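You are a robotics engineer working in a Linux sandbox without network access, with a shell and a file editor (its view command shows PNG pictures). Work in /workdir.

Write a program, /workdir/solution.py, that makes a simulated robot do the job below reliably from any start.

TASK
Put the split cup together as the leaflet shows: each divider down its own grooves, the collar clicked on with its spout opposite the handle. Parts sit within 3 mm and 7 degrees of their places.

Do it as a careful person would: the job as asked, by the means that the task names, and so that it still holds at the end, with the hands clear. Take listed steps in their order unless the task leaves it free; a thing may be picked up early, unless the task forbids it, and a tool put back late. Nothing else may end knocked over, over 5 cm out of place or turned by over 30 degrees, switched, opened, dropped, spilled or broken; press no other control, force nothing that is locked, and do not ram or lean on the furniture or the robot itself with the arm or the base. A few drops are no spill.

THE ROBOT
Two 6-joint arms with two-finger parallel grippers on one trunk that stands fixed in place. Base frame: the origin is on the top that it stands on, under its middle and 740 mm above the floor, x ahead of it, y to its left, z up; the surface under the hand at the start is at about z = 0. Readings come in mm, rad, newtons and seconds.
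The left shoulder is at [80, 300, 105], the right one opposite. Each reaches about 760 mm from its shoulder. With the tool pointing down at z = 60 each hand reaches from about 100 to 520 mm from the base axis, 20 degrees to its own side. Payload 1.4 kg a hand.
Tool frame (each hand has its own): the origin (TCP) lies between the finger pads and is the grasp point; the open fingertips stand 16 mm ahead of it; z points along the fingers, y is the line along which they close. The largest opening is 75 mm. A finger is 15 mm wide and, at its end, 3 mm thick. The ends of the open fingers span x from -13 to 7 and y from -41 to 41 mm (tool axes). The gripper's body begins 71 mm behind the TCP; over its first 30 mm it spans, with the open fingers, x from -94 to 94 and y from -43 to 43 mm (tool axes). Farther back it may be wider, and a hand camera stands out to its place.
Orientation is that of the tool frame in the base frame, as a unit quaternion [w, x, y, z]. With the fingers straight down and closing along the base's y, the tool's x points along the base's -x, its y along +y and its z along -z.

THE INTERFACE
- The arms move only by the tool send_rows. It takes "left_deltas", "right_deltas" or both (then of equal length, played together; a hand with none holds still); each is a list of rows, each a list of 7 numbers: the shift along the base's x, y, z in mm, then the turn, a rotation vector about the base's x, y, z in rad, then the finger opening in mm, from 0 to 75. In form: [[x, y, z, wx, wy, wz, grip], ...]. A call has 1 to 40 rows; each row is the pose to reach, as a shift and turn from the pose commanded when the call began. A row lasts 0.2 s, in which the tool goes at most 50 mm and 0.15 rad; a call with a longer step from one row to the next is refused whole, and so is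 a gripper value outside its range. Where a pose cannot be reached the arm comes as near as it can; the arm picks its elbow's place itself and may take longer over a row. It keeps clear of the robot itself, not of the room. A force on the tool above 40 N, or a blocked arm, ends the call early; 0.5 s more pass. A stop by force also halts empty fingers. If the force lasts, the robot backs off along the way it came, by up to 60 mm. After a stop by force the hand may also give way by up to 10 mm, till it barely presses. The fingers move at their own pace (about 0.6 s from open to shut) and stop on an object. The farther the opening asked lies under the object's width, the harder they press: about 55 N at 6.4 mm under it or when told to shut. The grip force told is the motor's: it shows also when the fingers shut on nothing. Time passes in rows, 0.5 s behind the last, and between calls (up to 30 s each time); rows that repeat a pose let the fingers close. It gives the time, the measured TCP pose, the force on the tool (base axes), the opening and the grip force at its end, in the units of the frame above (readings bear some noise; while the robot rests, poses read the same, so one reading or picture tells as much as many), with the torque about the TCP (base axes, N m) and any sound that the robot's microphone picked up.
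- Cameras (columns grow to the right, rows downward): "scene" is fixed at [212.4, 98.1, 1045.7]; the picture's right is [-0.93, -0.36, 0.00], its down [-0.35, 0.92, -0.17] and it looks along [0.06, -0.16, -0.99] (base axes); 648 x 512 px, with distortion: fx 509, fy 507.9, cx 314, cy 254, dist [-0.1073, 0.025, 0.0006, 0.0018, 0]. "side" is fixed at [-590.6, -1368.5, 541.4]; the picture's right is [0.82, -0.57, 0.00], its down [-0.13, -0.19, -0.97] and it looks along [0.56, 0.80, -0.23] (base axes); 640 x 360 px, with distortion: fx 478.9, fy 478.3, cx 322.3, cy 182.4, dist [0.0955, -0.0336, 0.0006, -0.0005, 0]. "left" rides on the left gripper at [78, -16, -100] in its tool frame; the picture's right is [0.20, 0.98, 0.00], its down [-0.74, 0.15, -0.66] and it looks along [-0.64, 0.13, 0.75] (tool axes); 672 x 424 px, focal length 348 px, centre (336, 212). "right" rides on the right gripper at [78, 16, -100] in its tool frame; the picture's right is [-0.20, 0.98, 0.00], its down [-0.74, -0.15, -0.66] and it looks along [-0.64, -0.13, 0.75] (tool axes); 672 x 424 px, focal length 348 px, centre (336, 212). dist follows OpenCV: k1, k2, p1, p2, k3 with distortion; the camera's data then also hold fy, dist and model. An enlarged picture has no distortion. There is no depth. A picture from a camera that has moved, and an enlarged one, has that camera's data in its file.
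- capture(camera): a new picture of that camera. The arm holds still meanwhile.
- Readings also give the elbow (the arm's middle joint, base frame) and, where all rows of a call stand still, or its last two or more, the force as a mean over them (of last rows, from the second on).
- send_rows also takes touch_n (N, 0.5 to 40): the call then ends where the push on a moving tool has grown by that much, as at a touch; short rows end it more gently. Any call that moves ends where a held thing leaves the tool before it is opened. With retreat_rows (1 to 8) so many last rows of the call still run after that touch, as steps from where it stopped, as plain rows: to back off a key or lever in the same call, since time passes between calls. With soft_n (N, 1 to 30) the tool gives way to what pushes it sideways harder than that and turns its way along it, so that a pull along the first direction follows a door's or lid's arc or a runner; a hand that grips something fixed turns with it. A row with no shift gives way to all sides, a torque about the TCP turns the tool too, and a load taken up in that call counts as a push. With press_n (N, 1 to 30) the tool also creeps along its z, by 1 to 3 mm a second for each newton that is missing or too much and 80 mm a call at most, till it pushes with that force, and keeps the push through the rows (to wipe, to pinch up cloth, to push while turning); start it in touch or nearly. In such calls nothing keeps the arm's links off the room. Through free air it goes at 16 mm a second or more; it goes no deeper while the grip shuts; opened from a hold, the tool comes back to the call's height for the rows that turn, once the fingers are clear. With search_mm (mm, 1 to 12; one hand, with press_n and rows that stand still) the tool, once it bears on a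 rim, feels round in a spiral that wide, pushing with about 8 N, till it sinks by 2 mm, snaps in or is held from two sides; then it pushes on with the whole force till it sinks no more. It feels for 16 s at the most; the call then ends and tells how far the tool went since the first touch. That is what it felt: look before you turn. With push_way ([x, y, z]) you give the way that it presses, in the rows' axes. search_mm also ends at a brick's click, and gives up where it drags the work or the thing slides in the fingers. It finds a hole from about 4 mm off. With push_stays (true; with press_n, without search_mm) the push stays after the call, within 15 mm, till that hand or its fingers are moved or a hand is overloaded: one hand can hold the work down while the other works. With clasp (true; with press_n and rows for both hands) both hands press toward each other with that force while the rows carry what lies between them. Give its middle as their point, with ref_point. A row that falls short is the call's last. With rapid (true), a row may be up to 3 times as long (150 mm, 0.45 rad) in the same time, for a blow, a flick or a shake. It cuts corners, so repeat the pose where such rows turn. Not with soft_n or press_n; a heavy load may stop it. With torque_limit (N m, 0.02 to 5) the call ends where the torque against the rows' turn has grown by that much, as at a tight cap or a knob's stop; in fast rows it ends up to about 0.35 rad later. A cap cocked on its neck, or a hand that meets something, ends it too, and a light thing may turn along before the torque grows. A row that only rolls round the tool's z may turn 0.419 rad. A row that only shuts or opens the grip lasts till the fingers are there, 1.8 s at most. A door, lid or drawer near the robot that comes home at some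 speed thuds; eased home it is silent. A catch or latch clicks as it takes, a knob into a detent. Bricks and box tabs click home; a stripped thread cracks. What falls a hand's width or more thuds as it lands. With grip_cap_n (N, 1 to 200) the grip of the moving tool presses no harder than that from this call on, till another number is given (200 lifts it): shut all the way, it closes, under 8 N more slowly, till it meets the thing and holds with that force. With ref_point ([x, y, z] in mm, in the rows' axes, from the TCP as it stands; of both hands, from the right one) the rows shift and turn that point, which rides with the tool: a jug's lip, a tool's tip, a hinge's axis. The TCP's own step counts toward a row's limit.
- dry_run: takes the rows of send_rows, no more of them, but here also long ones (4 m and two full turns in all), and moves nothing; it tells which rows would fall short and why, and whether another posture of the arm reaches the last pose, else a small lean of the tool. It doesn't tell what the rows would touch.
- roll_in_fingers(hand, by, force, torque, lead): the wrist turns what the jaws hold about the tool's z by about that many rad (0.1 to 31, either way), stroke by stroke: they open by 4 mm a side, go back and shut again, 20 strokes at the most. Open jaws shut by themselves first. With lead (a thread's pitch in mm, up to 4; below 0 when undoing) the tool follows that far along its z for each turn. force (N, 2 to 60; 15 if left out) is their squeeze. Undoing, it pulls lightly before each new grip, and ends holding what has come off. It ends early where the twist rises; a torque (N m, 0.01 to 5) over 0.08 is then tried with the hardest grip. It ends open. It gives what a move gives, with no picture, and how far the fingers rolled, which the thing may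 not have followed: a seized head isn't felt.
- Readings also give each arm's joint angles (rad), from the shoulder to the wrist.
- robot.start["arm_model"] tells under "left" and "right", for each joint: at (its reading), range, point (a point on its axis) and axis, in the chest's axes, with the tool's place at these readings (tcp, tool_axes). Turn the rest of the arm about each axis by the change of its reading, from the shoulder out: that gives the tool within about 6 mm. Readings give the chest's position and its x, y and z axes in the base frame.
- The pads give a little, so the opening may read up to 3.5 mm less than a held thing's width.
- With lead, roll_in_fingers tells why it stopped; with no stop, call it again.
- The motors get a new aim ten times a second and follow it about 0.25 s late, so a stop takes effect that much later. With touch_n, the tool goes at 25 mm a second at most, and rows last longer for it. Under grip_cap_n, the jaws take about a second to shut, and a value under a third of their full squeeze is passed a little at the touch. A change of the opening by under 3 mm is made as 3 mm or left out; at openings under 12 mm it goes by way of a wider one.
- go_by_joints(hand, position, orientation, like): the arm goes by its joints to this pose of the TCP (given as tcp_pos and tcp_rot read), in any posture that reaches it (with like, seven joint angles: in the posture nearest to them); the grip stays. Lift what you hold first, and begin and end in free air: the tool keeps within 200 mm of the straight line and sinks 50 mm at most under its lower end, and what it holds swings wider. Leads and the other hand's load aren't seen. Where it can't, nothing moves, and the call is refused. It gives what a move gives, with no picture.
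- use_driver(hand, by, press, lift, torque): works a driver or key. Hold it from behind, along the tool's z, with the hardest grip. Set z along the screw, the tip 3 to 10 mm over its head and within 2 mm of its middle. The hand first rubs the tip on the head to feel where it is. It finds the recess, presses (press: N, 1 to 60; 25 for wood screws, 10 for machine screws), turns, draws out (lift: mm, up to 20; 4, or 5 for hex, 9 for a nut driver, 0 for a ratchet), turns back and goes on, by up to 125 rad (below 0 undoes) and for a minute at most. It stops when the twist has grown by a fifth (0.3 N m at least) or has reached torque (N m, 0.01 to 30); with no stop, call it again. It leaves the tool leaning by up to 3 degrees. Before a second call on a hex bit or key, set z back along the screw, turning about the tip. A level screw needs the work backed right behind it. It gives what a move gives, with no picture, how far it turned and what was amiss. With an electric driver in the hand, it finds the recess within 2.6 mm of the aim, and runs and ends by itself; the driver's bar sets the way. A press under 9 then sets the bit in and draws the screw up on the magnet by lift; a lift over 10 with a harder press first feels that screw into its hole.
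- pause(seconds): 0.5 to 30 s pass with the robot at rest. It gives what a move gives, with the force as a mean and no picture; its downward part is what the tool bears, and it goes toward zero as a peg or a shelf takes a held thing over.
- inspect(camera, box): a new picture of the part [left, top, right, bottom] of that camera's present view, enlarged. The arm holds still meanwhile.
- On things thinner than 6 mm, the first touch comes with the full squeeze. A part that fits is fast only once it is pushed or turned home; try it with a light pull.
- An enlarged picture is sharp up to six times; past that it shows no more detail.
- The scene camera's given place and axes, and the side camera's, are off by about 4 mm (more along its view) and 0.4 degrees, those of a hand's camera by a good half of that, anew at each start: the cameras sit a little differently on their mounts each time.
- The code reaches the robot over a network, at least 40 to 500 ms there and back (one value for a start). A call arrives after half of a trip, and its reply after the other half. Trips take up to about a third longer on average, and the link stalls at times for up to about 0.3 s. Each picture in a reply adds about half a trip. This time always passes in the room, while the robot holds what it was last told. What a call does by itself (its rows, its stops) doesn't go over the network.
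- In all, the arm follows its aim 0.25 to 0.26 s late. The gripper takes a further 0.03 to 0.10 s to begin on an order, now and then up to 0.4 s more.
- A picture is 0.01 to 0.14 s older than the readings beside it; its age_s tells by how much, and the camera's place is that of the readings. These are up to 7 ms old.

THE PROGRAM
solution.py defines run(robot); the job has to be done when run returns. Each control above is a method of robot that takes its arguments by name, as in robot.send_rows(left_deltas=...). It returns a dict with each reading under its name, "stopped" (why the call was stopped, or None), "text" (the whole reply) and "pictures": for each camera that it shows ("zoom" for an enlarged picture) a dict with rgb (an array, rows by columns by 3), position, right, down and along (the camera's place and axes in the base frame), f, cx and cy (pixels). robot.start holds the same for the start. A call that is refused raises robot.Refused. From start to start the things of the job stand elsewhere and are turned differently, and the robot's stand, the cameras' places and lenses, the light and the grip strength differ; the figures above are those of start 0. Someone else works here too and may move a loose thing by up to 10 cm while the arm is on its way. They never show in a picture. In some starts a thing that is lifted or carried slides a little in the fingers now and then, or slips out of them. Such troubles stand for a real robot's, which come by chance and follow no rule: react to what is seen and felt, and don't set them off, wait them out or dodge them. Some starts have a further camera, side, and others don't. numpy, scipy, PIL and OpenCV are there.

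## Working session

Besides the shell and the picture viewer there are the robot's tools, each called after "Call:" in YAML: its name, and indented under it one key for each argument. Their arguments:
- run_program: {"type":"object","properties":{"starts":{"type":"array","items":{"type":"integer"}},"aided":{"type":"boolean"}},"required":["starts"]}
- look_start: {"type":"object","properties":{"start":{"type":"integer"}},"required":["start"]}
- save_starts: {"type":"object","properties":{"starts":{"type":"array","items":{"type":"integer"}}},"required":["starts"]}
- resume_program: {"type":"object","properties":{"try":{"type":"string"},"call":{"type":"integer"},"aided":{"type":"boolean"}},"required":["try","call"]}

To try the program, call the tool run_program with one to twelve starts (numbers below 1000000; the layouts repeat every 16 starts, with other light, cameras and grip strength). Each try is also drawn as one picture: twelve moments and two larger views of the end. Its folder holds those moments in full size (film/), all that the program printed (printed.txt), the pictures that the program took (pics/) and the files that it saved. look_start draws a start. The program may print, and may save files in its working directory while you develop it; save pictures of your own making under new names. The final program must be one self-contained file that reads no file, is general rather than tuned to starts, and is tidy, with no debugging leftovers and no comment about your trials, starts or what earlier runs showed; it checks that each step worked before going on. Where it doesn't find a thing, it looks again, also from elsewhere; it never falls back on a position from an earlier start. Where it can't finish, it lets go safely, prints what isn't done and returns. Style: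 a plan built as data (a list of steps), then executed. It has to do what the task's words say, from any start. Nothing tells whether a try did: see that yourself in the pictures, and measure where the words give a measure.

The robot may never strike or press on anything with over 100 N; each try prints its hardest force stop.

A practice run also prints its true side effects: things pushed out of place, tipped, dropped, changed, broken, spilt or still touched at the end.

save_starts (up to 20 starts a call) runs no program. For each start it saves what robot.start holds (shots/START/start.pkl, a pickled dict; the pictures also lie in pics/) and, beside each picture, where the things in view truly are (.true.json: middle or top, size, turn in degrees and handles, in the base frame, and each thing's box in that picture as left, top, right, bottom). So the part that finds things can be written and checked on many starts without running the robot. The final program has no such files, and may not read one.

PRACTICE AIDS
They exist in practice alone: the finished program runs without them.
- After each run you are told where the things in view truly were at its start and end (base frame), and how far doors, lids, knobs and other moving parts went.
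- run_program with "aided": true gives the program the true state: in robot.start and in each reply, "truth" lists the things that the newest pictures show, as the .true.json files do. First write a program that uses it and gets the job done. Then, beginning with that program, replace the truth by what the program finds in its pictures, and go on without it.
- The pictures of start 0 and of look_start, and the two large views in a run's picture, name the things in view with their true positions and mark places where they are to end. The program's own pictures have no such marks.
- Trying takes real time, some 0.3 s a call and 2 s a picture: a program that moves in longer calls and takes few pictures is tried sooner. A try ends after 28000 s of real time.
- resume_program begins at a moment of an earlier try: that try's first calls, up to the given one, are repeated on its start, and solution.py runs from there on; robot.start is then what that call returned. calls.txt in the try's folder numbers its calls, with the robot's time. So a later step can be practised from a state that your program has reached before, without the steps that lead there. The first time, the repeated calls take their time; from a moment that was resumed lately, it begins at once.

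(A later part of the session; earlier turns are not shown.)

```bash
cd /workdir; cat src/a_geom.py src/b_shape.py src/d_parts.py
```

```text
"""Puts the split cup together: dividers, handle, collar and comb, in the leaflet's order."""
import copy
import itertools
from collections import namedtuple

import cv2
import numpy as np
from scipy.spatial import ConvexHull
from scipy.spatial.transform import Rotation

# ---------------------------------------------------------------- poses (4 x 4, mm)


def turn(vector):
    return cv2.Rodrigues(np.asarray(vector, float))[0]


def turn_of(matrix):
    return Rotation.from_matrix(matrix).as_rotvec()


def pose(place=(0, 0, 0), axes=None):
    result = np.eye(4)
    result[:3, 3] = place
    if axes is not None:
        result[:3, :3] = axes
    return result


def upright(x, y, z, yaw):
    return pose((x, y, z), turn((0, 0, yaw)))


def inv(frame):
    return pose(-frame[:3, :3].T @ frame[:3, 3], frame[:3, :3].T)


def apply(frame, points):
    return np.asarray(points, float) @ frame[:3, :3].T + frame[:3, 3]


def yaw_of(frame):
    return np.arctan2(frame[1, 0], frame[0, 0])


def tilt_of(frame):
    return np.arccos(np.clip(frame[2, 2], -1, 1))


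def wrap(angle):
    return (angle + np.pi) % (2 * np.pi) - np.pi


def unit(vectors):
    return vectors / np.maximum(np.linalg.norm(vectors, axis=-1, keepdims=True), 1e-9)


def gap(first, second):
    """Shift and turn that lead from the first pose to the second."""
    return second[:3, 3] - first[:3, 3], turn_of(second[:3, :3] @ first[:3, :3].T)


def moved(frame, shift=(0, 0, 0), spin=(0, 0, 0)):
    return pose(frame[:3, 3] + shift, turn(spin) @ frame[:3, :3])


def squared(frame):
    """The pose without the rounding errors that long chains of poses gather."""
    return pose(frame[:3, 3], turn(turn_of(frame[:3, :3])))


def flattened(frame):
    return upright(*frame[:2, 3], 0, yaw_of(frame))


def heading(angle):
    return np.array([np.cos(angle), np.sin(angle)])


# ---------------------------------------------------------------- edge models


def box(xs, ys, zs):
    return np.array([(x, y, z) for x in xs for y in ys for z in zs], float)


def bevelled(xs, ys, zs, bevel):
    low, high = np.array([xs, ys, zs], float).T
    return np.vstack([box(*zip(low + bevel * (1 - axis), high - bevel * (1 - axis))) for axis in np.eye(3)])


def mirrored(points, axis):
    result = np.array(points, float)
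    result[:, axis] *= -1
    return result


def ring_pieces(inner, outer, zs, count=24):
    angles = np.linspace(0, 2 * np.pi, count + 1)
    inner = inner / np.cos(np.pi / count)
    return [np.array([(r * np.cos(a), r * np.sin(a), z) for r in (inner, outer) for a in pair for z in zs])
            for pair in zip(angles, angles[1:])]


def circle(radius, z, count=72):
    angles = np.linspace(0, 2 * np.pi, count + 1)
    return np.c_[radius * np.cos(angles), radius * np.sin(angles), np.full(count + 1, z)]


class Solid:
    """A union of convex pieces, for telling what it contains and what it hides."""

    def __init__(self, pieces):
        self.pieces = [np.asarray(piece, float) for piece in pieces]
        planes = [np.unique(ConvexHull(piece).equations.round(5) + 0.0, axis=0) for piece in self.pieces]
        self.planes = np.vstack(planes).astype(np.float32)
        self.first = np.cumsum([0] + [len(p) for p in planes[:-1]])

    def heights(self, points):
        return np.asarray(points, np.float32) @ self.planes[:, :3].T + self.planes[:, 3]

    def distance(self, points):
        return np.maximum.reduceat(self.heights(points), self.first, axis=1).min(axis=1)

    def hides(self, points, eye, margin=-0.08):
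        start, end = self.heights(points) - margin, self.heights([eye]) - margin
        rate = end - start
        crossing = -start / np.where(np.abs(rate) < 1e-6, 1e-6, rate)
        enters = np.maximum.reduceat(np.where(rate <= -1e-6, crossing, 0), self.first, axis=1)
        leaves = np.minimum.reduceat(np.where(rate > -1e-6, crossing, 1), self.first, axis=1)
        return (np.minimum(leaves, 1) > np.maximum(enters, 0)).any(axis=1)


def hull_edges(piece):
    hull = ConvexHull(piece)
    for face, corners in enumerate(hull.simplices):
        for k, other in enumerate(hull.neighbors[face]):
            if other > face and hull.equations[face, :3] @ hull.equations[other, :3] < 0.985:
                yield piece[np.delete(corners, k)]


def spaced(edges, spacing):
    points, ways = [np.zeros((0, 3))], [np.zeros((0, 3))]
    for a, b in edges:
        count = int(round(np.linalg.norm(b - a) / spacing))
        points.append(a + np.outer((np.arange(count) + 0.5) / max(count, 1), b - a))
        ways.append(np.tile(unit(b - a), (count, 1)))
    return np.vstack(points), np.vstack(ways)


class Shape:
    """Points along the edges of a part. Pieces give edges and hide; fillers only hide; lines only show."""

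    def __init__(self, pieces=(), lines=(), fillers=(), spacing=2.0, plain=False):
        self.plain = plain
        self.solid = Solid([*pieces, *fillers])
        points, ways = spaced([edge for piece in self.solid.pieces[:len(pieces)] for edge in hull_edges(piece)], spacing)
        keep = self.sharp(points, ways)
        more, more_ways = spaced([pair for line in lines for pair in zip(line, line[1:])], spacing)
        outside = self.solid.distance(more) > -0.1 if len(more) else []
        self.points = np.vstack([points[keep], more[outside]])
        self.ways = np.vstack([ways[keep], more_ways[outside]])
        self.middle = (self.points.min(axis=0) + self.points.max(axis=0)) / 2
        self.bulk = self.points[ConvexHull(self.points).vertices]

    def joined(self, others):
        """This shape with others, given with their poses in its frame."""
        whole = copy.copy(self)
        whole.plain = self.plain and not others
        whole.solid = Solid(self.solid.pieces + [apply(at, piece) for shape, at in others for piece in shape.solid.pieces])
        whole.points = np.vstack([self.points, *[apply(at, shape.points) for shape, at in others]])
        whole.ways = np.vstack([self.ways, *[shape.ways @ at[:3, :3].T for shape, at in others]])
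        return whole

    def sharp(self, points, ways):
        """Drops what lies inside the part or on a seam between two of its pieces."""
        across = unit(np.cross(ways, (0.31, 0.53, 0.79)))
        up = np.cross(ways, across)
        angles = np.linspace(0, 2 * np.pi, 36, endpoint=False)
        filled = np.mean([self.solid.distance(points + 0.25 * (np.cos(a) * across + np.sin(a) * up)) < 1e-3
                          for a in angles], axis=0)
        return (np.abs(filled - 0.5) > 0.04) & (filled < 0.9)


# ---------------------------------------------------------------- the parts, each in its own frame
# Origins lie at the foot. In the finished cup all x axes point from the handle to the spout.

GROOVE_PITCH = 17.0
RIM = 95.0


def both_sides(pieces, axis=1):
    return [side for piece in pieces for side in (piece, mirrored(piece, axis))]


def cup_shape():
    ribs = []
    for groove, end in ((0, 44.2), (1, 40.65), (-1, 40.65), (2, 29.4), (-2, 29.4)):
        for side in (-1, 1):
            wall = np.sqrt(51.4 ** 2 - (groove * GROOVE_PITCH + side * 3.25) ** 2)
            profile = ((2, 5.2), (4.5, 5.2), (2, 87.3), (4.5, 91.3))
            ribs.append(np.array([(x, groove * GROOVE_PITCH + side * y, z) for x in (end, wall) for y, z in profile]))
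    neck = np.vstack([box((-52, -58.2), (-3.5, 3.5), (20, 90.1)), box((-52, -58.2), (-1, 1), (94.8,))])
    head = np.vstack([box((-58.1, -62.2), (-8, 8), (20, 74.2)), box((-59, -61.2), (-4, 4), (82,))])
    stop = box((-52, -68.1), (-12, 12), (14.9, 19.9))
    return Shape([*both_sides(ribs, 0), neck, head, stop],
                 [circle(53.1, RIM), circle(50, RIM), circle(53.1, 2)], spacing=3.0)


def plate(corners, thickness):
    return np.array([(side * x, y, z) for x, z in corners for side in (-1, 1) for y in (-thickness / 2, thickness / 2)])


def divider_shape(half):
    return Shape([plate(((half - 3, 0), (half, 4), (half, 84)), 2.9),
                  plate(((15, 84), (15, 105), (14.1, 107.1), (12, 108)), 2.9)], spacing=1.5, plain=True)


def rack_shape():
    bounds = [-100, *[slot + side * 2.1 for slot in RACK_SLOTS for side in (-1, 1)], 100]
    blocks = [box((-59.6, 59.6), bounds[k:k + 2], (8, 26.8)) for k in range(0, len(bounds), 2)]
    return Shape([box((-59.6, 59.6), (-100, 100), (0, 8)), *blocks], spacing=3.0)


def handle_shape():
    channel = both_sides([box((19.9, 28), (8.9, 12), (1.2, 63.4)), box((25.3, 28), (4.2, 8.9), (1.2, 63.4))])
    bars = [bevelled((-28, 19.8), (-9.15, 9.15), zs, 2.5) for zs in ((0, 11.1), (52.7, 63.5))]
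    return Shape([box((17.2, 19.9), (-12, 12), (1.2, 63.4)), *channel, *bars,
                  bevelled((-28, -13.7), (-9.15, 9.15), (0, 63.5), 2.5)], spacing=1.5, plain=True)


def collar_shape():
    wall = box((44.3, 71.9), (20, 23), (14, 27.9))
    nose = np.vstack([box((71.9,), (20, 23), (14, 27.9)), box((90,), (8.9, 12), (14, 18))])
    floor = np.array([(x, side * y, z) for x, y in ((50, 23), (71.9, 23), (90, 12)) for side in (-1, 1) for z in (11, 14)])
    profile = ((3, 14), (5.5, 14), (3, 24.8), (5.5, 27.9), (4.8, 27.9))
    ribs = [np.array([(62 + side * x, y, z) for y in (16.5, 20) for x, z in profile]) for side in (-1, 1)]
    top = circle(58, 14)
    lines = [top[5:34], top[39:68], circle(58, 0), circle(45, 14), circle(45, 11)]
    fillers = ring_pieces(45.1, 57.9, (11, 14)) + ring_pieces(54, 57.9, (0, 11))
    return Shape([floor, box((-67, -55), (-12, 12), (11, 14)), *both_sides([wall, nose, *ribs])], lines, fillers,
                 plain=True)


def comb_shape():
    tooth = np.vstack([box((-2.5, 2.5), (-2.5, 2.5), (2.9, 12.3)), box((-1.25, 1.25), (-1.25, 1.25), (0,))])
    return Shape([box((-2.5, 2.5), (-19, 19), (12.3, 31.8)), *[tooth + (0, 8.55 * k, 0) for k in range(-2, 3)]],
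                 spacing=1.0, plain=True)


def holder_shape():
    return Shape([box((-16.2, 16.2), (-25.2, 25.2), (0, 8)), *both_sides([box((3.2, 16.2), (-25.2, 25.2), (8, 19.2))], 0)],
                 spacing=1.5)


def leaflet_shape():
    return Shape([np.vstack([box((-210, 210), (-96, -94), (1,)), box((-210, 210), (54, 56), (262,))])], spacing=8.0)


def hand_solid(opening):
    """Fingers and body in the tool frame."""
    tip, kink, root = box((-7, 7), (0, 3), (16,)), box((-18, 8), (0, 7.5), (-8,)), box((-55, 8), (0, 25), (-57,))
    finger = [np.vstack([tip, kink]), np.vstack([kink, root]), box((-55, 10), (0, 25), (-57, -72))]
    return Solid([*both_sides([piece + (0, opening / 2, 0) for piece in finger]),
                  box((-50, 10), (-94, 94), (-62, -100))])


RACK_SLOTS = (-84, -42, 0, 42, 84)
CUP, RACK, HANDLE, COLLAR = cup_shape(), rack_shape(), handle_shape(), collar_shape()
COMB, HOLDER, LEAFLET = comb_shape(), holder_shape(), leaflet_shape()
CUP_WALL = Solid(ring_pieces(50, 53, (0, RIM - 1)))
DIVIDERS = {'purple': divider_shape(49), 'teal': divider_shape(45.5), 'pink': divider_shape(34.5)}
```

```bash
cd /workdir; cat src/c_view.py
```

```text
# ---------------------------------------------------------------- pictures and fitting


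class View:
    """A picture with its camera."""

    def __init__(self, picture):
        self.rgb = np.ascontiguousarray(picture['rgb'])
        axes = np.array([picture['right'], picture['down'], picture['along']], float).T
        self.frame = pose(picture['position'], Rotation.from_matrix(axes).as_matrix())
        self.focal = np.array([picture['f'], picture.get('fy', picture['f'])])
        self.centre = np.array([picture['cx'], picture['cy']]) - PIXEL_MIDDLE
        self.dist = np.array(picture.get('dist', np.zeros(5)), float)
        self.size = np.array(self.rgb.shape[1::-1])
        self.tones = cv2.GaussianBlur(self.rgb.astype(np.float32) + 10, (0, 0), 0.8)

    @property
    def eye(self):
        return self.frame[:3, 3]

    def project(self, points):
        local = apply(inv(self.frame), points)
        flat = local[..., :2] / np.maximum(local[..., 2:], 1.0)
        if self.dist.any():
            k1, k2, p1, p2, k3 = self.dist
            x, y = flat[..., 0], flat[..., 1]
            r2 = np.minimum(x * x + y * y, 1.2)
            gain = 1 + r2 * (k1 + r2 * (k2 + r2 * k3))
            flat = np.stack([x * gain + 2 * p1 * x * y + p2 * (r2 + 2 * x * x),
                             y * gain + p1 * (r2 + 2 * y * y) + 2 * p2 * x * y], axis=-1)
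        return flat * self.focal + self.centre

    def on_level(self, pixels, z):
        """Where the rays through these pixels meet the height z."""
        flat = (np.asarray(pixels, float).reshape(-1, 2) - self.centre) / self.focal
        flat = cv2.undistortPoints(flat[:, None], np.eye(3), self.dist)[:, 0]
        rays = np.c_[flat, np.ones(len(flat))] @ self.frame[:3, :3].T
        return self.eye + rays * ((z - self.eye[2]) / rays[:, 2:])

    def within(self, pixels, margin=0):
        return ((pixels >= margin) & (pixels <= self.size - 1 - margin)).all(axis=-1)

    def scale(self, point):
        """Pixels to a millimetre at that point."""
        return self.focal[0] / max((point - self.eye) @ self.frame[:3, 2], 1.0)


PIXEL_MIDDLE = 0.5
TONE_GAIN = 115.0


def sample(image, pixels):
    pixels = pixels.astype(np.float32)
    return cv2.remap(image, pixels[..., 0], pixels[..., 1], cv2.INTER_LINEAR, borderMode=cv2.BORDER_REPLICATE)


def outline(view, shape, frame, covers=()):
    """The edge points of a shape that the view shows: their indices, pixels and normals in the picture."""
    points = apply(frame, shape.points)
    pixels = view.project(points)
    ways = view.project(points + shape.ways @ frame[:3, :3].T * 0.1) - pixels
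    lengthwise = np.linalg.norm(ways, axis=1) > 0.025 * view.scale(apply(frame, shape.middle))
    seen = np.flatnonzero(view.within(pixels, 3) & lengthwise)
    for solid, place, margin in [(shape.solid, frame, -0.08), *covers]:
        if len(seen):
            seen = seen[~solid.hides(apply(inv(place), points[seen]), apply(inv(place), view.eye), margin)]
    ways = unit(ways[seen])
    return seen, pixels[seen], np.c_[-ways[:, 1], ways[:, 0]]


def filled_sides(view, shape, frame, seen):
    """For each edge point, whether the shape shows ahead of its normal and behind it."""
    eye, points = apply(inv(frame), view.eye), shape.points[seen]
    aside = 0.4 * unit(np.cross(points - eye, shape.ways[seen]))
    return [shape.solid.hides(eye + 1.5 * (points + side - eye), eye, 0) for side in (aside, -aside)]


def profiles(view, pixels, normals, reach):
    """The colours along each normal, from reach pixels behind its point to as many ahead."""
    lines = pixels[:, None] + np.arange(-reach, reach + 1)[None, :, None] * normals[:, None]
    along = np.c_[normals[:, 1], -normals[:, 0]]
    return np.mean([sample(view.tones, lines + k * along[:, None]) for k in (-3, -1.5, 0, 1.5, 3)], axis=0)


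def edges_across(profile):
    """Offsets and strengths of the steps in colour along each profile, leaving out two pixels at each end."""
    steps = (profile[:, 2:] - profile[:, :-2]) / 2
    slope, contrast = np.linalg.norm(steps, axis=2), np.linalg.norm(steps / profile[:, 1:-1], axis=2)[:, 1:-1] * TONE_GAIN
    before, here, after = slope[:, :-2], slope[:, 1:-1], slope[:, 2:]
    peak = (here > before) & (here >= after)
    fine = 0.5 * (before - after) / np.minimum(before - 2 * here + after, -1e-6)
    strength = np.where(peak, contrast ** 2 / (contrast ** 2 + EDGE_CONTRAST ** 2), 0)
    return np.arange(peak.shape[1]) - peak.shape[1] // 2 + np.where(peak, fine, 0), strength ** 2


def paint_match(profile, ahead, behind):
    """For a part of one colour: how well the two sides of each step agree with where that colour has to be."""
    light = np.log(profile).mean(axis=2, keepdims=True)
    colours = np.dstack([np.log(profile) - light, light])
    middle = colours.shape[1] // 2
    paint = np.median(np.vstack([colours[ahead, middle + 4], colours[behind, middle - 4]]), axis=0)
    vivid = np.linalg.norm(paint[:3])
    like = np.exp(-np.square((colours - paint) / [*[0.15 + 0.4 * vivid] * 3, 0.7 + 1.5 * vivid]).sum(axis=2) ** 2)
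    inside = np.maximum(like, 0.6 * np.clip((profile.max(axis=2) - GLARE) / 40, 0, 1))
    return np.prod([np.where(filled[:, None], inside[:, side], 1 - 0.9 * like[:, side])
                    for filled, side in ((ahead, slice(4, None)), (behind, slice(-4)))], axis=0)


GLARE = 200.0
EDGE_CONTRAST = 3.0
CREASE_WORTH = 0.25


def fit(views, shape, frame, spread, covers=(), blur=(2.0, 1.0, 0.5, 0.3), prior=None):
    """Moves a shape onto the edges in the views. Spread is how far it may lie from the prior pose: along
    x, y, z in mm and about them in rad. Blur is the stages' tolerance in mm. Gives the pose and the share
    of its edges that were found."""
    prior = frame if prior is None else prior
    stiffness = np.diag(1 / np.square(spread))
    share = 0.0
    for width in blur:
        found = []
        for view in views:
            seen, pixels, normals = outline(view, shape, frame, covers)
            if len(seen) > 8:
                sigma = max(width * view.scale(apply(frame, shape.middle)), 0.7)
                profile = profiles(view, pixels, normals, int(3 * sigma + 4))
                (offsets, strength), (ahead, behind) = edges_across(profile), filled_sides(view, shape, frame, seen)
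                if shape.plain:
                    strength *= paint_match(profile, ahead, behind)
                found.append((view, shape.points[seen], pixels, normals, sigma, offsets, strength,
                              np.where(ahead & behind, CREASE_WORTH, 1.0)))
        if not found:
            return frame, 0.0
        for _ in range(8):
            middle = apply(frame, shape.middle)
            pull = np.r_[apply(prior, shape.middle) - middle, gap(frame, prior)[1]]
            matrix, vector, shares = stiffness.copy(), stiffness @ pull, []
            for view, local, pixels, normals, sigma, offsets, strength, worth in found:
                points = apply(frame, local)
                now = view.project(points)
                misses = offsets - ((now - pixels) * normals).sum(axis=1)[:, None]
                weights = strength * np.exp(-0.5 * (misses / sigma) ** 2)
                total = weights.sum(axis=1)
                trust = total / (total + 0.1)
                miss = (weights * misses).sum(axis=1) / np.maximum(total, 1e-9)
                rates = np.stack([((view.project(points + 0.01 * axis) - now) * normals).sum(axis=1) * 100
                                  for axis in np.eye(3)], axis=1)
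                rates = np.c_[rates, np.cross(points - middle, rates)]
                weighted = rates * (worth * trust / (2 * sigma ** 2))[:, None]
                matrix += weighted.T @ rates
                vector += weighted.T @ miss
                shares.append((worth @ trust, worth.sum()))
            step = np.linalg.solve(matrix, vector)
            frame = pose(middle + step[:3], turn(step[3:])) @ pose(-middle) @ frame
            share = np.divide(*np.sum(shares, axis=0))
    return frame, share


BEARINGS = 12


def edge_maps(view, shrink, slack):
    """For each bearing of a normal, how much each spot of the shrunk picture looks like such an edge."""
    tones = cv2.resize(np.log(view.tones) * TONE_GAIN, None, fx=1 / shrink, fy=1 / shrink, interpolation=cv2.INTER_AREA)
    dx, dy = (cv2.Sobel(tones, cv2.CV_32F, *order) / 8 for order in ((1, 0), (0, 1)))
    xx, xy, yy = (cv2.GaussianBlur((a * b).sum(axis=2), (0, 0), 0.7) for a, b in ((dx, dx), (dx, dy), (dy, dy)))
    power, bearing = np.hypot(xx - yy, 2 * xy), np.arctan2(2 * xy, xx - yy)
    strength = power / (power + EDGE_CONTRAST ** 2)
    maps = [strength * np.cos(bearing - 2 * np.pi * k / BEARINGS).clip(0) ** 3 for k in range(BEARINGS)]
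    maps = [cv2.GaussianBlur(m, (0, 0), slack) for m in maps]
    return [m - 0.7 * cv2.GaussianBlur(m, (0, 0), 4 * slack + 3) for m in maps]


def search(view, shape, frames, reach, covers=(), grain=1.5, best=4):
    """Slides each guess over the picture by up to reach mm. Gives the best as (score, guess, from, to),
    the last two being the pixels of the shape's middle."""
    scale = view.scale(apply(frames[0], shape.middle))
    shrink = max(1.0, scale * grain / 1.5)
    span = int(reach * scale / shrink) + 1
    maps = [np.pad(m, span + 1) for m in edge_maps(view, shrink, max(0.8, 0.6 * grain * scale / shrink))]
    results = []
    for frame in frames:
        _, pixels, normals = outline(view, shape, frame, covers)
        if len(pixels) < 20:
            continue
        every = len(pixels) // 500 + 1
        spots = np.round((pixels[::every] + 0.5) / shrink - 0.5).astype(int) + 1
        bins = np.round(np.arctan2(normals[::every, 1], normals[::every, 0]) / np.pi * BEARINGS).astype(int) % BEARINGS
        weights = np.bincount(bins, minlength=BEARINGS).clip(3) ** -0.5
        score = np.zeros((2 * span + 1, 2 * span + 1), np.float32)
        for (u, v), k in zip(spots, bins):
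            score += weights[k] * maps[k][v:v + 2 * span + 1, u:u + 2 * span + 1]
        score /= weights[bins].sum()
        start = view.project(apply(frame, shape.middle))
        for _ in range(2):
            v, u = np.unravel_index(score.argmax(), score.shape)
            results.append((float(score[v, u]), frame, start, start + (np.array([u, v]) - span) * shrink))
            cv2.circle(score, (int(u), int(v)), 4, -1, -1)
    return sorted(results, key=lambda result: -result[0])[:best]


def swung(view, frame, start, end):
    """The pose turned about the camera so that what showed at one pixel shows at the other."""
    a, b = (unit(view.on_level(pixel, view.eye[2] - 1)[0] - view.eye) for pixel in (start, end))
    return pose(view.eye, turn(np.cross(a, b))) @ pose(-view.eye) @ frame


def rolled(view, frame, middle, angle):
    return pose(view.eye, turn(unit(middle - view.eye) * angle)) @ pose(-view.eye) @ frame


def sighted(view, shape, guesses, reach, spread, covers=()):
    """The best pose in space for a shape near the guesses, and the share of its edges found there."""
    results = [fit([view], shape, swung(view, guess, start, end), spread, covers)
               for _, guess, start, end in search(view, shape, guesses, reach, covers, best=3)]
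    return max([(guesses[0], 0.0), *results], key=lambda result: result[1])
```

```bash
cd /workdir; cat src/e_arm.py src/f_room.py
```

```text
# ---------------------------------------------------------------- the arms

JOINTS = [0, 1, 3, 4, 5, 6]
FRICTION_LAG = np.array([5, 9, 10, 7, 6, 7]) * 1e-3
STIFFNESS = np.array([80, 80, 80, 35, 10, 10]) * 1e3
OPEN = 75.0
PADS, TIPS = 6.0, 16.0
FINGERTIP_BALLS, ARM_BALLS = slice(9, 15), 26
DOWN = np.diag([-1.0, 1.0, -1.0])


class Trouble(Exception):
    """A step did not work."""


class Dropped(Trouble):
    """The hand has lost what it held."""


def hand_axes(yaw, pitch):
    """Fingers down, then leaning by pitch toward the heading yaw."""
    return turn((0, 0, yaw)) @ turn((0, -pitch, 0)) @ DOWN


def between(first, second, count):
    shift, spin = gap(first, second)
    return [moved(first, shift * k / count, spin * k / count) for k in range(1, count + 1)]


class Arm:
    """One arm. 'Read' poses are the motors'; 'true' poses have the error that the cameras have shown added."""

    def __init__(self, robot, side):
        self.robot, self.side = robot, side
        start = robot.start
        model, chest = start['arm_model'][side], np.array(start['chest position'])
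        self.zero = np.array(model['at'])[JOINTS]
        self.limits = np.array(model['range'])[JOINTS]
        self.pivots = np.array(model['point'])[JOINTS] + chest
        self.axes = unit(np.array(model['axis'])[JOINTS])
        self.zero_tool = pose(model['tcp'] + chest, Rotation.from_matrix(np.array(model['tool_axes']).T).as_matrix())
        self.base = self.pivots[0, :2]
        self.joints = self.zero
        self.note(start)
        self.aim = self.read
        self.camera = View(start['pictures'][side])
        self.mount = inv(self.read) @ self.camera.frame
        self.opening = min(self.width, OPEN)
        self.load = np.zeros((0, 3))
        self.lag, self.bias = np.zeros(6), np.zeros(6)
        self.forget()

    # -- kinematics

    def links(self, joints):
        """How each link has moved from the model's posture, for a list of postures."""
        joints = np.atleast_2d(joints)
        chain, result = np.tile(np.eye(4), (len(joints), 1, 1)), []
        for k in range(6):
            cross = np.cross(np.eye(3), self.axes[k])
            angle = (joints[:, k] - self.zero[k])[:, None, None]
            step = np.tile(np.eye(4), (len(joints), 1, 1))
            step[:, :3, :3] += np.sin(angle) * cross + (1 - np.cos(angle)) * (cross @ cross)
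            step[:, :3, 3] = self.pivots[k] - step[:, :3, :3] @ self.pivots[k]
            chain = chain @ step
            result.append(chain)
        return np.stack(result, axis=1)

    def tools(self, joints):
        return self.links(joints)[:, -1] @ self.zero_tool

    def rates(self, joints):
        """The tool's pose and its Jacobian."""
        links = self.links(joints)[0]
        tool = links[-1] @ self.zero_tool
        axes = np.einsum('kij,kj->ki', links[:, :3, :3], self.axes)
        pivots = np.einsum('kij,kj->ki', links[:, :3, :3], self.pivots) + links[:, :3, 3]
        return tool, np.vstack([np.cross(axes, tool[:3, 3] - pivots).T, axes.T])

    def swing(self, way):
        """The first joint's angle that turns the arm toward a way on the table."""
        ahead = self.zero_tool[:2, 3] - self.base - 100 * self.zero_tool[:2, 2]
        return self.zero[0] + wrap(np.arctan2(*way[::-1]) - np.arctan2(*ahead[::-1])) * np.sign(self.axes[0, 2])

    def solve(self, read, seed=None):
        """Joint angles for a read pose, or None."""
        if seed is None:
            seed = (self.swing(read[:2, 3] - self.base - 100 * read[:2, 2]), 0.3, 1.4, 1.2, 1.57, 0)
        joints, weights = np.array(seed, float), np.array([1, 1, 1, 200, 200, 200])
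        for _ in range(30):
            tool, jacobian = self.rates(joints)
            miss, jacobian = np.concatenate(gap(tool, read)) * weights, jacobian * weights[:, None]
            if np.abs(miss).max() < 0.02:
                return joints
            step = np.linalg.solve(jacobian.T @ jacobian + 50 * np.eye(6), jacobian.T @ miss)
            joints += step * min(1, 0.6 / np.abs(step).max())
        return None

    def room(self, joints):
        """How far the nearest joint is from its end."""
        return np.minimum(joints - self.limits[:, 0], self.limits[:, 1] - joints).min()

    def posture(self, true, seed=None, room=0.04):
        """Joint angles that bring the hand to a true pose, or None."""
        joints = self.solve(true, seed) if seed is None else seed
        for _ in range(2):
            if joints is not None:
                offset = self.error_rates(joints) @ self.error
                joints = self.solve(moved(true, -offset[:3], -offset[3:]), joints)
        return joints if joints is not None and self.room(joints) >= room else None

    # -- the error of the readings

    def forget(self):
        self.error, self.learned_at = np.zeros(15), None
        self.doubt = np.diag(np.square([0.02, 0.02, 0.02, 0.05, 0.03, 0.03, 3, 3, 3, 12, 12, 8, 0.01, 0.01, 0.01]))

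    def error_rates(self, joints):
        tool, jacobian = self.rates(joints)
        return np.hstack([jacobian, np.vstack([tool[:3, :3], np.zeros((3, 3))]), np.eye(6)])

    @property
    def frame(self):
        """The true pose of the hand."""
        offset = self.error_rates(self.joints) @ self.error
        return moved(self.read, offset[:3], offset[3:])

    def way_since_learning(self):
        if self.learned_at is None:
            return 1.5
        shift, spin = gap(self.learned_at, self.read)
        return min(np.linalg.norm(shift) / 200 + np.linalg.norm(spin), 1.5)

    def learn(self, true):
        """Takes in that the hand was seen to be at this pose."""
        self.doubt[9:, 9:] += np.diag(np.square([2.5] * 3 + [0.008] * 3)) * (0.3 + self.way_since_learning())
        rates = self.error_rates(self.joints)
        noise = np.diag(np.square([0.1] * 3 + [0.0005] * 3))
        gain = self.doubt @ rates.T @ np.linalg.inv(rates @ self.doubt @ rates.T + noise)
        self.error += gain @ (np.concatenate(gap(self.read, true)) - rates @ self.error)
        self.doubt -= gain @ rates @ self.doubt
        self.learned_at = self.read

    # -- the room that the arm takes

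    def balls(self, joints, opening=None):
        """Centres, for each posture, and radii of balls that cover the arm, the hand and its load."""
        links = self.links(joints)
        ends = np.einsum('nkij,kj->nki', links[..., :3, :3], self.pivots) + links[..., :3, 3]
        centres = [ends[:, k] + (ends[:, k + 1] - ends[:, k]) * share
                   for k, shares in ((1, (0.4, 0.7)), (2, (0, 0.25, 0.5, 0.75)), (3, (0, 1)), (4, (1,))) for share in shares]
        half = (self.opening if opening is None else opening) / 2
        finger = [(0, half + 1, 11, 7), (-3, half + 3, -3, 11), (-8, half + 6, -20, 15), (-8, half + 10, -42, 18),
                  (-35, half + 10, -50, 22), (0, 28, -78, 30), (-28, 28, -78, 28)]
        camera = self.mount[:3, 3]
        fingers = [side for ball in finger for side in (ball, mirrored([ball], 1)[0])]
        hand = np.array([*fingers, (0, 0, -115, 40), (*camera, 20), (45, camera[1] / 2, -112, 15)])
        local = np.vstack([hand[:, :3], self.load])
        offset = self.error_rates(np.atleast_2d(joints)[-1]) @ self.error
        tools = links[:, -1] @ self.zero_tool
        held = local @ (turn(offset[3:]) @ tools[:, :3, :3]).transpose(0, 2, 1) + tools[:, None, :3, 3] + offset[:3]
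        radii = np.r_[[45, 45, 55, 50, 50, 50, 48, 42, 40], hand[:, 3], np.zeros(len(self.load))]
        return np.concatenate([np.stack(centres, axis=1), held], axis=1), radii

    # -- moving

    def note(self, reply):
        w, x, y, z = reply[self.side + '_tcp_rot']
        self.read = pose(reply[self.side + '_tcp_pos'], Rotation.from_quat([x, y, z, w]).as_matrix())
        joints = np.array(reply[self.side + '_joint angles'])[JOINTS]
        exact = self.solve(self.read, joints)
        self.joints = joints if exact is None else exact
        self.width = reply[self.side + '_width']
        self.force = np.array(reply[self.side + '_force'])

    def rows(self, aims):
        rows, last = [], np.zeros(3)
        for aim in aims:
            shift, spin = gap(self.aim, aim)
            last = min(spin, spin - 2 * np.pi * unit(spin), key=lambda way: np.linalg.norm(way - last) + 1e-6 * (way @ way))
            rows.append([*map(float, (*shift, *last, self.opening))])
        return {self.side + '_deltas': rows}

    def send(self, aims, **limits):
        """Plays commanded poses. Gives the last reply."""
        steps = []
        for aim in aims:
            last = steps[-1] if steps else self.aim
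            shift, spin = gap(last, aim)
            steps += between(last, aim, int(max(np.linalg.norm(shift) / 48, np.linalg.norm(spin) / 0.145)) + 1)
        for first in range(0, len(steps), 40):
            chunk = steps[first:first + 40]
            reply = self.robot.send_rows(**self.rows(chunk), **limits)
            self.note(reply)
            self.aim = chunk[-1]
            if reply['stopped'] or 'out of reach' in reply['text']:
                self.aim, self.lag, self.bias = self.read, np.zeros(6), np.zeros(6)
                break
        if len(self.load) and self.width < 0.5:
            raise Dropped('the fingers are empty')
        return reply

    def follow(self, path, **limits):
        """Runs through postures, leading each joint by what its friction holds it back."""
        aims, last = [], self.joints
        for joints in path:
            self.lag = np.clip(self.lag + 6 * (joints - last), -FRICTION_LAG, FRICTION_LAG)
            aims.append(joints + self.lag + self.bias)
            last = joints
        return self.send(self.tools(np.array(aims)), **limits)

    def follow_free(self, path, gain=0.5):
        """The same in free air, where it has to arrive."""
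        reply = self.follow(path)
        if reply['stopped'] or 'out of reach' in reply['text']:
            raise Trouble(f"the {self.side} arm stopped short: {reply['stopped'] or 'out of reach'}")
        self.bias = np.clip(self.bias + gain * (path[-1] - self.joints), -0.03, 0.03)
        return reply

    def line(self, goal, step):
        """Postures along the straight way to a true pose."""
        shift, spin = gap(self.frame, goal)
        count = int(max(np.linalg.norm(shift) / step, np.linalg.norm(spin) / 0.1)) + 1
        path = [self.joints]
        for waypoint in between(self.frame, goal, count):
            path.append(self.posture(waypoint, path[-1], room=0.015))
            if path[-1] is None:
                raise Trouble(f'the {self.side} arm cannot reach there')
        return path[1:]

    def glide(self, goal, step=10.0):
        return self.follow_free(self.line(goal, step), gain=0.3)

    def ease(self, goal, back):
        """Backs off and comes in to a pose. Each joint arrives the same way round every time, so that its
        friction and play repeat and can be aimed off for."""
        end = self.posture(goal, self.joints, room=0.015)
        start = self.posture(moved(goal, back), self.joints, room=0.0)
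        if end is None or start is None:
            raise Trouble(f'the {self.side} arm cannot reach there')
        run_up = np.copysign(np.maximum(np.abs(start - end), 2.5 * FRICTION_LAG), start - end + 0.3 * FRICTION_LAG)
        self.follow_free([end + share * run_up for share in (1, 1, 0.8, 0.6, 0.4, 0.2, 0.1, 0)], gain=0.5)

    def press(self, forces):
        """Pushes straight down with the fingertips, harder and harder until something snaps. Tells whether it did.
        Each joint is aimed off by what it gives under that load, so that the tips do not skid."""
        down = np.array([0, 0, -1.0])
        give = self.rates(self.joints)[1].T @ np.r_[down, np.cross(TIPS * self.read[:3, 2], down)] / STIFFNESS
        rest, last, snapped = self.joints + self.bias, 0.0, False
        for force in forces:
            reply = self.send(self.tools(rest + np.outer([*np.linspace(last, force, 4)[1:], force], give)))
            last, snapped = 0.0 if reply['stopped'] else force, 'snap' in reply.get('heard', '')
            if snapped or reply['stopped'] or self.force[2] > 33:
                break
        self.send(self.tools(rest + np.outer(np.linspace(last, 0, 6), give)))
        return snapped

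    def grip(self, opening):
        self.opening = opening
        self.send([self.aim])


# ---------------------------------------------------------------- keeping clear

ARM_GAP = 20.0


def post(radius, top):
    return np.vstack([circle(radius, z, 12)[:-1] for z in (-50, top)])


class Thing:
    """A thing that stands on the table or rides with a carrier: another thing or a hand."""

    def __init__(self, name, shape):
        self.name, self.shape = name, shape
        self.carrier = self.offset = None

    @property
    def frame(self):
        return self.offset if self.carrier is None else self.carrier.frame @ self.offset

    @property
    def ground(self):
        """The lowest of the things that carry this one."""
        return self.carrier.ground if isinstance(self.carrier, Thing) else self

    def put(self, frame, carrier=None):
        self.carrier, self.offset = carrier, squared(frame if carrier is None else inv(carrier.frame) @ frame)

    def rests_on(self, other):
        return self.carrier is other or isinstance(self.carrier, Thing) and self.carrier.rests_on(other)


class Room:
    """What the arms have to keep clear of."""

    def __init__(self, arms, things):
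        self.arms, self.things = arms, things
        strut = np.vstack([circle(22, 60, 12) + (6, 0, 0), circle(22, 700, 12) - (215, 0, 0)])
        self.fixed = [post(54, 46), post(40, 86), strut, *[post(50, 130) + (*arm.base, 0) for arm in arms]]
        self.random = np.random.default_rng(0)

    def partner(self, arm):
        return self.arms[arm is self.arms[0]]

    def pieces(self, without=()):
        return self.fixed + [apply(thing.frame, thing.shape.bulk) for thing in self.things.values()
                             if thing.offset is not None and thing.carrier not in self.arms and thing not in without]

    @staticmethod
    def clearance(centres, radii, solid):
        """How far each ball is from the table and the solid."""
        distance = np.minimum(solid.distance(centres.reshape(-1, 3)).reshape(centres.shape[:2]), centres[..., 2])
        distance[:, 0] = np.inf
        return distance - radii

    def from_partner(self, arm, centres, radii, postures=None):
        """How far each ball is from the other arm, as it stands or in the given postures."""
        partner = self.partner(arm)
        others, sizes = partner.balls(partner.joints if postures is None else postures)
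        apart = np.linalg.norm(centres[:, :, None, None] - others, axis=-1) - sizes
        return apart.min(axis=(2, 3)) - radii - ARM_GAP

    @staticmethod
    def spread(arm, corners, pace=1.0):
        """Postures from corner to corner, one for each row."""
        path = []
        for a, b in zip(corners, corners[1:]):
            tools = arm.tools(np.linspace(a, b, 9))
            shift = np.linalg.norm(np.diff(tools[:, :3, 3], axis=0), axis=1).max() * 8
            angle = max(np.linalg.norm(gap(*pair)[1]) for pair in zip(tools, tools[1:])) * 8
            path += [*np.linspace(a, b, int(max(shift / 36, angle / 0.12) / pace) + 2)[1:], b]
        return path[:-1]

    def routes(self, arm, end):
        """Corners of clear ways to a posture: straight, or by way of one or two others."""
        solid, start = Solid(self.pieces()), arm.joints

        def free_room(path):
            centres, radii = arm.balls(path)
            return centres, np.minimum(self.clearance(centres, radii, solid), self.from_partner(arm, centres, radii))

        ends, at_ends = free_room(np.array([start, end]))

        def clear(path, margin):
            centres, room = free_room(path)
            near_ends = at_ends - 2 + 0.2 * np.linalg.norm(centres[:, None] - ends, axis=-1)
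            return (room >= np.minimum(near_ends.min(axis=1), margin)).all()

        for margin, count, size in ((28, 0, 0), (28, 1, 0.12), (28, 2, 0.12), (28, 1, 0.3), (28, 2, 0.25),
                                    (15, 1, 0.15), (15, 2, 0.2), (15, 2, 0.4), (15, 3, 0.4)):
            shares = np.sort(self.random.uniform(-0.1, 1.1, (150 if count else 1, count, 1)).clip(0, 1), axis=1)
            noise = self.random.normal(0, size, (*shares.shape[:2], 6)) * (1, 1, 1, 1, 0.4, 0.3)
            vias = np.clip(start + shares * (end - start) + noise, arm.limits[:, 0] + 0.05, arm.limits[:, 1] - 0.05)
            ways = [np.array([start, *via, end]) for via in vias]
            for corners in sorted(ways, key=lambda way: np.linalg.norm(np.diff(way, axis=0), axis=1).sum()):
                path = np.vstack([np.linspace(a, b, int(np.abs(b - a).max() / 0.025) + 2) for a, b in zip(corners, corners[1:])])
                if clear(path[::7], margin) and clear(path, margin):
                    yield corners

    def travel(self, arm, end):
        """Takes the arm to a posture along a clear way. Tells whether there was one."""
        if np.abs(end - arm.joints).max() < 0.04:
            return True
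        for corners in itertools.islice(self.routes(arm, end), 10):
            path = self.spread(arm, corners, 0.6 if len(arm.load) else 1.0)
            sketch = arm.tools(np.array(path[::-1][::len(path) // 38 + 1][::-1]))
            if 'short' not in arm.robot.dry_run(**arm.rows(sketch))['text']:
                arm.follow_free(path)
                return True
        return False
```

```bash
cd /workdir; cat src/g_find.py src/h_bench.py
```

```text
# ---------------------------------------------------------------- finding things on the table

CELL = 3.0
GRID = np.stack(np.meshgrid(np.arange(60, 800, CELL), np.arange(-600, 450, CELL)), axis=-1)

# How each thing looks from above: its tint, at which height, between which radii it has that tint and has not.
LOOKS = {
    'leaflet': ('bright', 130, (0, 130), [(300, 330)]),
    'collar': ('warm', 12, (45, 58), [(0, 36), (75, 90)]),
    'rack': ('coloured', 30, (0, 65), [(125, 145)]),
    'holder': ('warm', 20, (0, 20), [(42, 60)]),
    'handle': ('dark', 35, (0, 18), [(50, 68)]),
    'cup': ('fine', 60, (44, 60), [(0, 25), (72, 84)]),
}


def mean_over(image, radii):
    offsets = np.arange(-110, 111) * CELL
    distance = np.hypot(*np.meshgrid(offsets, offsets))
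    kernel = ((distance >= radii[0]) & (distance <= radii[1])).astype(np.float32)
    return cv2.filter2D(image.astype(np.float32), -1, kernel / kernel.sum(), borderType=cv2.BORDER_CONSTANT)


def free_pixels(view, pieces):
    """A mask of the picture without what these convex pieces cover."""
    free = np.ones(view.rgb.shape[:2], np.uint8)
    for piece in pieces:
        ahead = piece[(piece - view.eye) @ view.frame[:3, 2] > 30]
        if len(ahead) > 2:
            cv2.fillConvexPoly(free, cv2.convexHull(view.project(ahead).astype(np.int32)), 0)
    return cv2.erode(free, np.ones((9, 9), np.uint8)).astype(np.float32)


def tinted(view, pixels, shown, tint):
    """How much each spot has this tint, compared with the table's own colour."""
    tones = sample(np.log(view.rgb.astype(np.float32) + 10), pixels)
    tones = np.where(shown[..., None], tones - np.median(tones[shown], axis=0), 0).astype(np.float32)
    light = tones.mean(axis=2)
    around = cv2.medianBlur(np.clip(128 + 100 * light, 0, 255).astype(np.uint8), 61) / 100 - 1.28
    amount = {
        'bright': (light - 0.1) / 0.4,
        'coloured': (np.ptp(tones, axis=2) - 0.2) / 0.3,
        'warm': (tones[..., 0] - tones[..., 2] - 0.2) / 0.4,
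        'dark': (around - light - 0.1) / 0.4,
        'fine': np.abs(light - cv2.GaussianBlur(light, (0, 0), 2)) / 0.06 - 0.2,
    }[tint]
    return np.clip(amount, 0, 1).astype(np.float32) * shown


def likely_places(view, name, known, count):
    """The spots that look most like the thing, leaving out what the known pieces account for."""
    tint, level, filled, blanks = LOOKS[name]
    pixels = view.project(np.dstack([GRID, np.full(GRID.shape[:2], level)]))
    shown = view.within(pixels) & (sample(free_pixels(view, known), pixels) > 0.5)
    if not shown.any():
        return []
    amount = tinted(view, pixels, shown, tint)
    score = mean_over(amount, filled)
    for blank in blanks:
        score -= mean_over(amount, blank) / (mean_over(shown, blank) + 0.05) / len(blanks)
    spots = []
    while len(spots) < count and score.max() > 0.1:
        row, column = np.unravel_index(score.argmax(), score.shape)
        cv2.circle(score, (int(column), int(row)), int(max(0.7 * filled[1], 40) / CELL), -1, -1)
        spots.append(np.array([*GRID[row, column], level]))
    return spots


def standing(view, shape, guesses, reach, covers=(), grain=1.5):
    """The best place on the table for a shape near the guesses, and the share of its edges found there."""
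    results = [(guesses[0], 0.0)]
    for _, guess, start, end in search(view, shape, guesses, reach, covers, grain):
        level = apply(guess, shape.middle)[2]
        shift = view.on_level(end, level)[0] - view.on_level(start, level)[0]
        results.append(fit([view], shape, moved(guess, shift), (20, 20, 0.05, 1e-4, 1e-4, 0.3), covers,
                           blur=np.array([2.0, 1.0, 0.5]) * grain / 1.5))
    return max(results, key=lambda result: result[1])


HUES = {'pink': 325, 'teal': 170, 'purple': 255}


def colour_at(view, points):
    """Which of the dividers' colours shows at these points, or None."""
    seen = sample(view.rgb, view.project(points)[None]).astype(np.float32)
    hue, saturation, _ = cv2.cvtColor(seen / 255, cv2.COLOR_RGB2HSV)[0].T
    votes = {name: np.mean((np.abs(hue - wanted) < 30) & (saturation > 0.25)) for name, wanted in HUES.items()}
    best = max(votes, key=votes.get)
    return best if votes[best] > 0.08 else None


# ---------------------------------------------------------------- the bench: where things are, and looking at them

SHAPES = {'leaflet': LEAFLET, 'collar': COLLAR, 'rack': RACK, 'holder': HOLDER, 'handle': HANDLE, 'cup': CUP,
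          'comb': COMB, 'purple divider': DIVIDERS['purple'],
          **{f'{which} {colour} divider': DIVIDERS[colour] for colour in ('teal', 'pink') for which in ('first', 'second')}}
LOOSE = ('leaflet', 'collar', 'handle', 'cup')
BALL = unit(box((-1, 0, 1), (-1, 0, 1), (-1, 0, 1)))
FREE = (10, 10, 10, 0.06, 0.06, 0.06)
ON_TABLE = (10, 10, 0.01, 1e-4, 1e-4, 0.06)


class Lost(Trouble):
    """A thing is not where it was thought to be."""


class Bench:
    def __init__(self, robot):
        self.robot = robot
        self.arms = [Arm(robot, side) for side in ('left', 'right')]
        self.things = {name: Thing(name, shape) for name, shape in SHAPES.items()}
        self.room = Room(self.arms, self.things)
        self.scene = View(robot.start['pictures']['scene'])

    def whole(self, thing):
        """The shape of a thing with all that rests on it."""
        return thing.shape.joined([(other.shape, inv(thing.frame) @ other.frame)
                                   for other in self.things.values() if other.rests_on(thing)])

    def covers(self, thing):
        """What may hide a thing: the hands and the other things."""
        others = [other for other in self.things.values()
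                  if other.offset is not None and other is not thing and not other.rests_on(thing)]
        return ([(hand_solid(arm.width), arm.frame, 2.0) for arm in self.arms]
                + [(other.shape.solid, other.frame, 0.4) for other in others]
                + [(CUP_WALL, other.frame, 0.0) for other in others if other.shape is CUP])

    # -- pictures

    def lens(self, arm):
        """The geometry of a hand's camera as it stands now, or of the scene camera."""
        if arm is None:
            return self.scene
        view = copy.copy(arm.camera)
        view.frame = arm.frame @ arm.mount
        return view

    def picture(self, arm, points=None, margin=0.0):
        """A new picture from a hand or the scene camera, enlarged to the points with a margin in mm."""
        lens, camera = self.lens(arm), arm.side if arm else 'scene'
        if points is None:
            view = View(self.robot.capture(camera=camera)['pictures'][camera])
        else:
            pixels, pad = lens.project(points), margin * lens.scale(points.mean(axis=0))
            low = np.clip(pixels.min(axis=0) - pad, 0, lens.size - 60)
            high = np.clip(pixels.max(axis=0) + pad, low + 40, lens.size)
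            view = View(self.robot.inspect(camera=camera, box=[int(n) for n in (*low, *high)])['pictures']['zoom'])
        if arm:
            view.frame = arm.frame @ inv(arm.read) @ view.frame
        return view

    # -- finding

    def find(self, name, view, arm=None):
        """Seeks a thing around where it last was, then all over a picture of the table. Tells whether it was found."""
        thing = self.things[name]
        riders = [other for other in self.things.values() if other.rests_on(thing)]
        shape, known = self.whole(thing) if riders else thing.shape, self.room.pieces([thing, *riders])
        for other in self.arms:
            centres, radii = other.balls(other.joints)
            known += [centre + BALL * (radius + 8) for centre, radius in zip(centres[0], radii) if other is not arm]
        spots = [(spot, 25) for spot in likely_places(view, name, known, 4)]
        if thing.offset is not None:
            spots = [(thing.frame[:3, 3], 25), (thing.frame[:3, 3], 110), *spots]
        best, best_share = None, 0.0
        for spot, reach in spots:
            guesses = [upright(*spot[:2], 0, yaw) for yaw in np.radians(np.arange(0, 360, 8))]
            if name == 'leaflet':
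                frame, share = standing(view, shape, guesses, reach + 65, grain=6)
            else:
                close = self.picture(arm, np.vstack([apply(guess, shape.bulk) for guess in guesses[::3]]), reach)
                frame, share = standing(close, shape, guesses, reach, grain=2)
            if share > best_share:
                best, best_share = frame, share
            if share > SURE_SHARE:
                break
        if best_share > LEAST_SHARE:
            thing.put(best)
        return best_share > LEAST_SHARE

    def read_rack(self, arm=None):
        """Tells the dividers in the rack by their colours and takes each one's place."""
        rack = self.things['rack']
        view = self.picture(arm, apply(rack.frame, box((-60, 60), (-100, 100), (0, 116))), 5)
        for thing in self.things.values():
            if thing.carrier is rack:
                thing.carrier = thing.offset = None
        for slot in RACK_SLOTS:
            frame = rack.frame @ pose((0, slot, 8))
            colour = colour_at(view, apply(frame, box(range(-12, 13, 4), range(-4, 5), range(88, 108, 4))))
            waiting = [thing for thing in self.things.values() if thing.offset is None and thing.shape is DIVIDERS.get(colour)]
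            if waiting:
                leans = [frame @ pose(axes=turn((lean, 0, 0))) for lean in (-0.035, 0.035)]
                fits = [fit([view], waiting[0].shape, lean, (0.3, 0.3, 0.02, 0.003, 0.003, 0.001), self.covers(waiting[0]))
                        for lean in leans]
                waiting[0].put(max(fits, key=lambda result: result[1])[0], rack)

    def move(self, arm, end, near=()):
        """Takes an arm to a posture. The other is parked first if it bars the way, or is near the further postures."""
        if end is None:
            raise Trouble(f'the {arm.side} arm cannot reach there')
        partner = self.room.partner(arm)
        crowded = (self.room.from_partner(arm, *arm.balls(end)).min() < 5
                   or len(near) and self.room.from_partner(arm, *arm.balls(near)).min() < 25)
        if crowded or not self.room.travel(arm, end):
            self.room.travel(partner, partner.posture(parked(partner, PARKING[partner.side])))
            if not self.room.travel(arm, end):
                raise Trouble(f'there is no clear way for the {arm.side} arm')

    def park(self, arm, bearing=None):
        self.move(arm, arm.posture(parked(arm, PARKING[arm.side] if bearing is None else bearing)))

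    def draw_back(self):
        """Pulls both hands straight back and up from where they start, and swings them aside."""
        for arm in self.arms:
            ahead = np.arctan2(*(arm.read[:2, 3] - arm.base)[::-1])
            corners = [arm.joints, *[arm.posture(parked(arm, bearing)) for bearing in (ahead, PARKING[arm.side])]]
            arm.follow_free(self.room.spread(arm, corners))

    def survey(self, names):
        """Finds things from above; what is hidden there is sought with the arms elsewhere, then with the hands' cameras."""
        missing = list(names)
        for side, bearing, own_camera in LOOKOUTS:
            arm = self.arms[side]
            self.park(self.room.partner(arm))
            self.park(arm, bearing)
            eye = arm if own_camera else None
            view = self.picture(eye)
            missing = [name for name in missing if not self.find(name, view, eye)]
            if 'rack' in names and 'rack' not in missing:
                self.read_rack(eye)
            if 'holder' in names and 'holder' not in missing:
                self.things['comb'].put(self.things['holder'].frame @ pose((0, 0, 8)), self.things['holder'])
            names = missing
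            if not set(missing) - {'leaflet'}:
                return
        raise Trouble('nowhere to be seen: ' + ', '.join(missing))

    # -- measuring with a hand's camera

    def take_bearings(self, arm, thing, view):
        """Finds a standing thing in a hand's picture. If the hand has moved since its last look, that tells
        where the hand truly is; if not, where the thing has got to."""
        shape, covers, frame = self.whole(thing), self.covers(thing), thing.frame
        if arm.way_since_learning() < 0.005:
            seen, share = standing(view, shape, [moved(frame, spin=(0, 0, yaw)) for yaw in (0, -0.07, 0.07)], 15, covers, 1)
            if share > LEAST_SHARE_NEAR:
                thing.ground.put(seen @ inv(frame) @ thing.ground.frame)
                return
        else:
            rolls = [rolled(view, frame, apply(frame, shape.middle), roll) for roll in (0, -0.05, 0.05, -0.1, 0.1)]
            seen, share = sighted(view, shape, rolls, 35, FREE, covers)
            true = frame @ inv(seen) @ arm.frame
            shift, spin = gap(arm.frame, true)
            doubt = 1.0 if thing.ground.name in LOOSE and arm.learned_at is not None else 1.6
            if share > LEAST_SHARE_NEAR and np.linalg.norm(shift) < 22 * doubt and np.linalg.norm(spin) < 0.11 * doubt:
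                arm.learn(true)
                return
        raise Lost(f'the {thing.name} is not where it was')

    def look_at(self, arm, thing):
        margin = 12 + 20 * min(arm.way_since_learning(), 1)
        self.take_bearings(arm, thing, self.picture(arm, apply(thing.frame, self.whole(thing).points), margin))


def parked(arm, bearing):
    return pose((*arm.base + 190 * heading(bearing), 215), hand_axes(bearing, np.radians(25)))


PARKING = {'left': np.radians(45), 'right': np.radians(-75)}
# Which arm goes to which bearing for a look, and whether its own camera or the scene camera takes it.
LOOKOUTS = [(1, None, False), (1, 0.9, False), (1, 0.5, True), (1, -0.4, True), (0, -0.7, True), (1, None, False)]
SURE_SHARE, LEAST_SHARE, LEAST_SHARE_NEAR = 0.72, 0.6, 0.5
```

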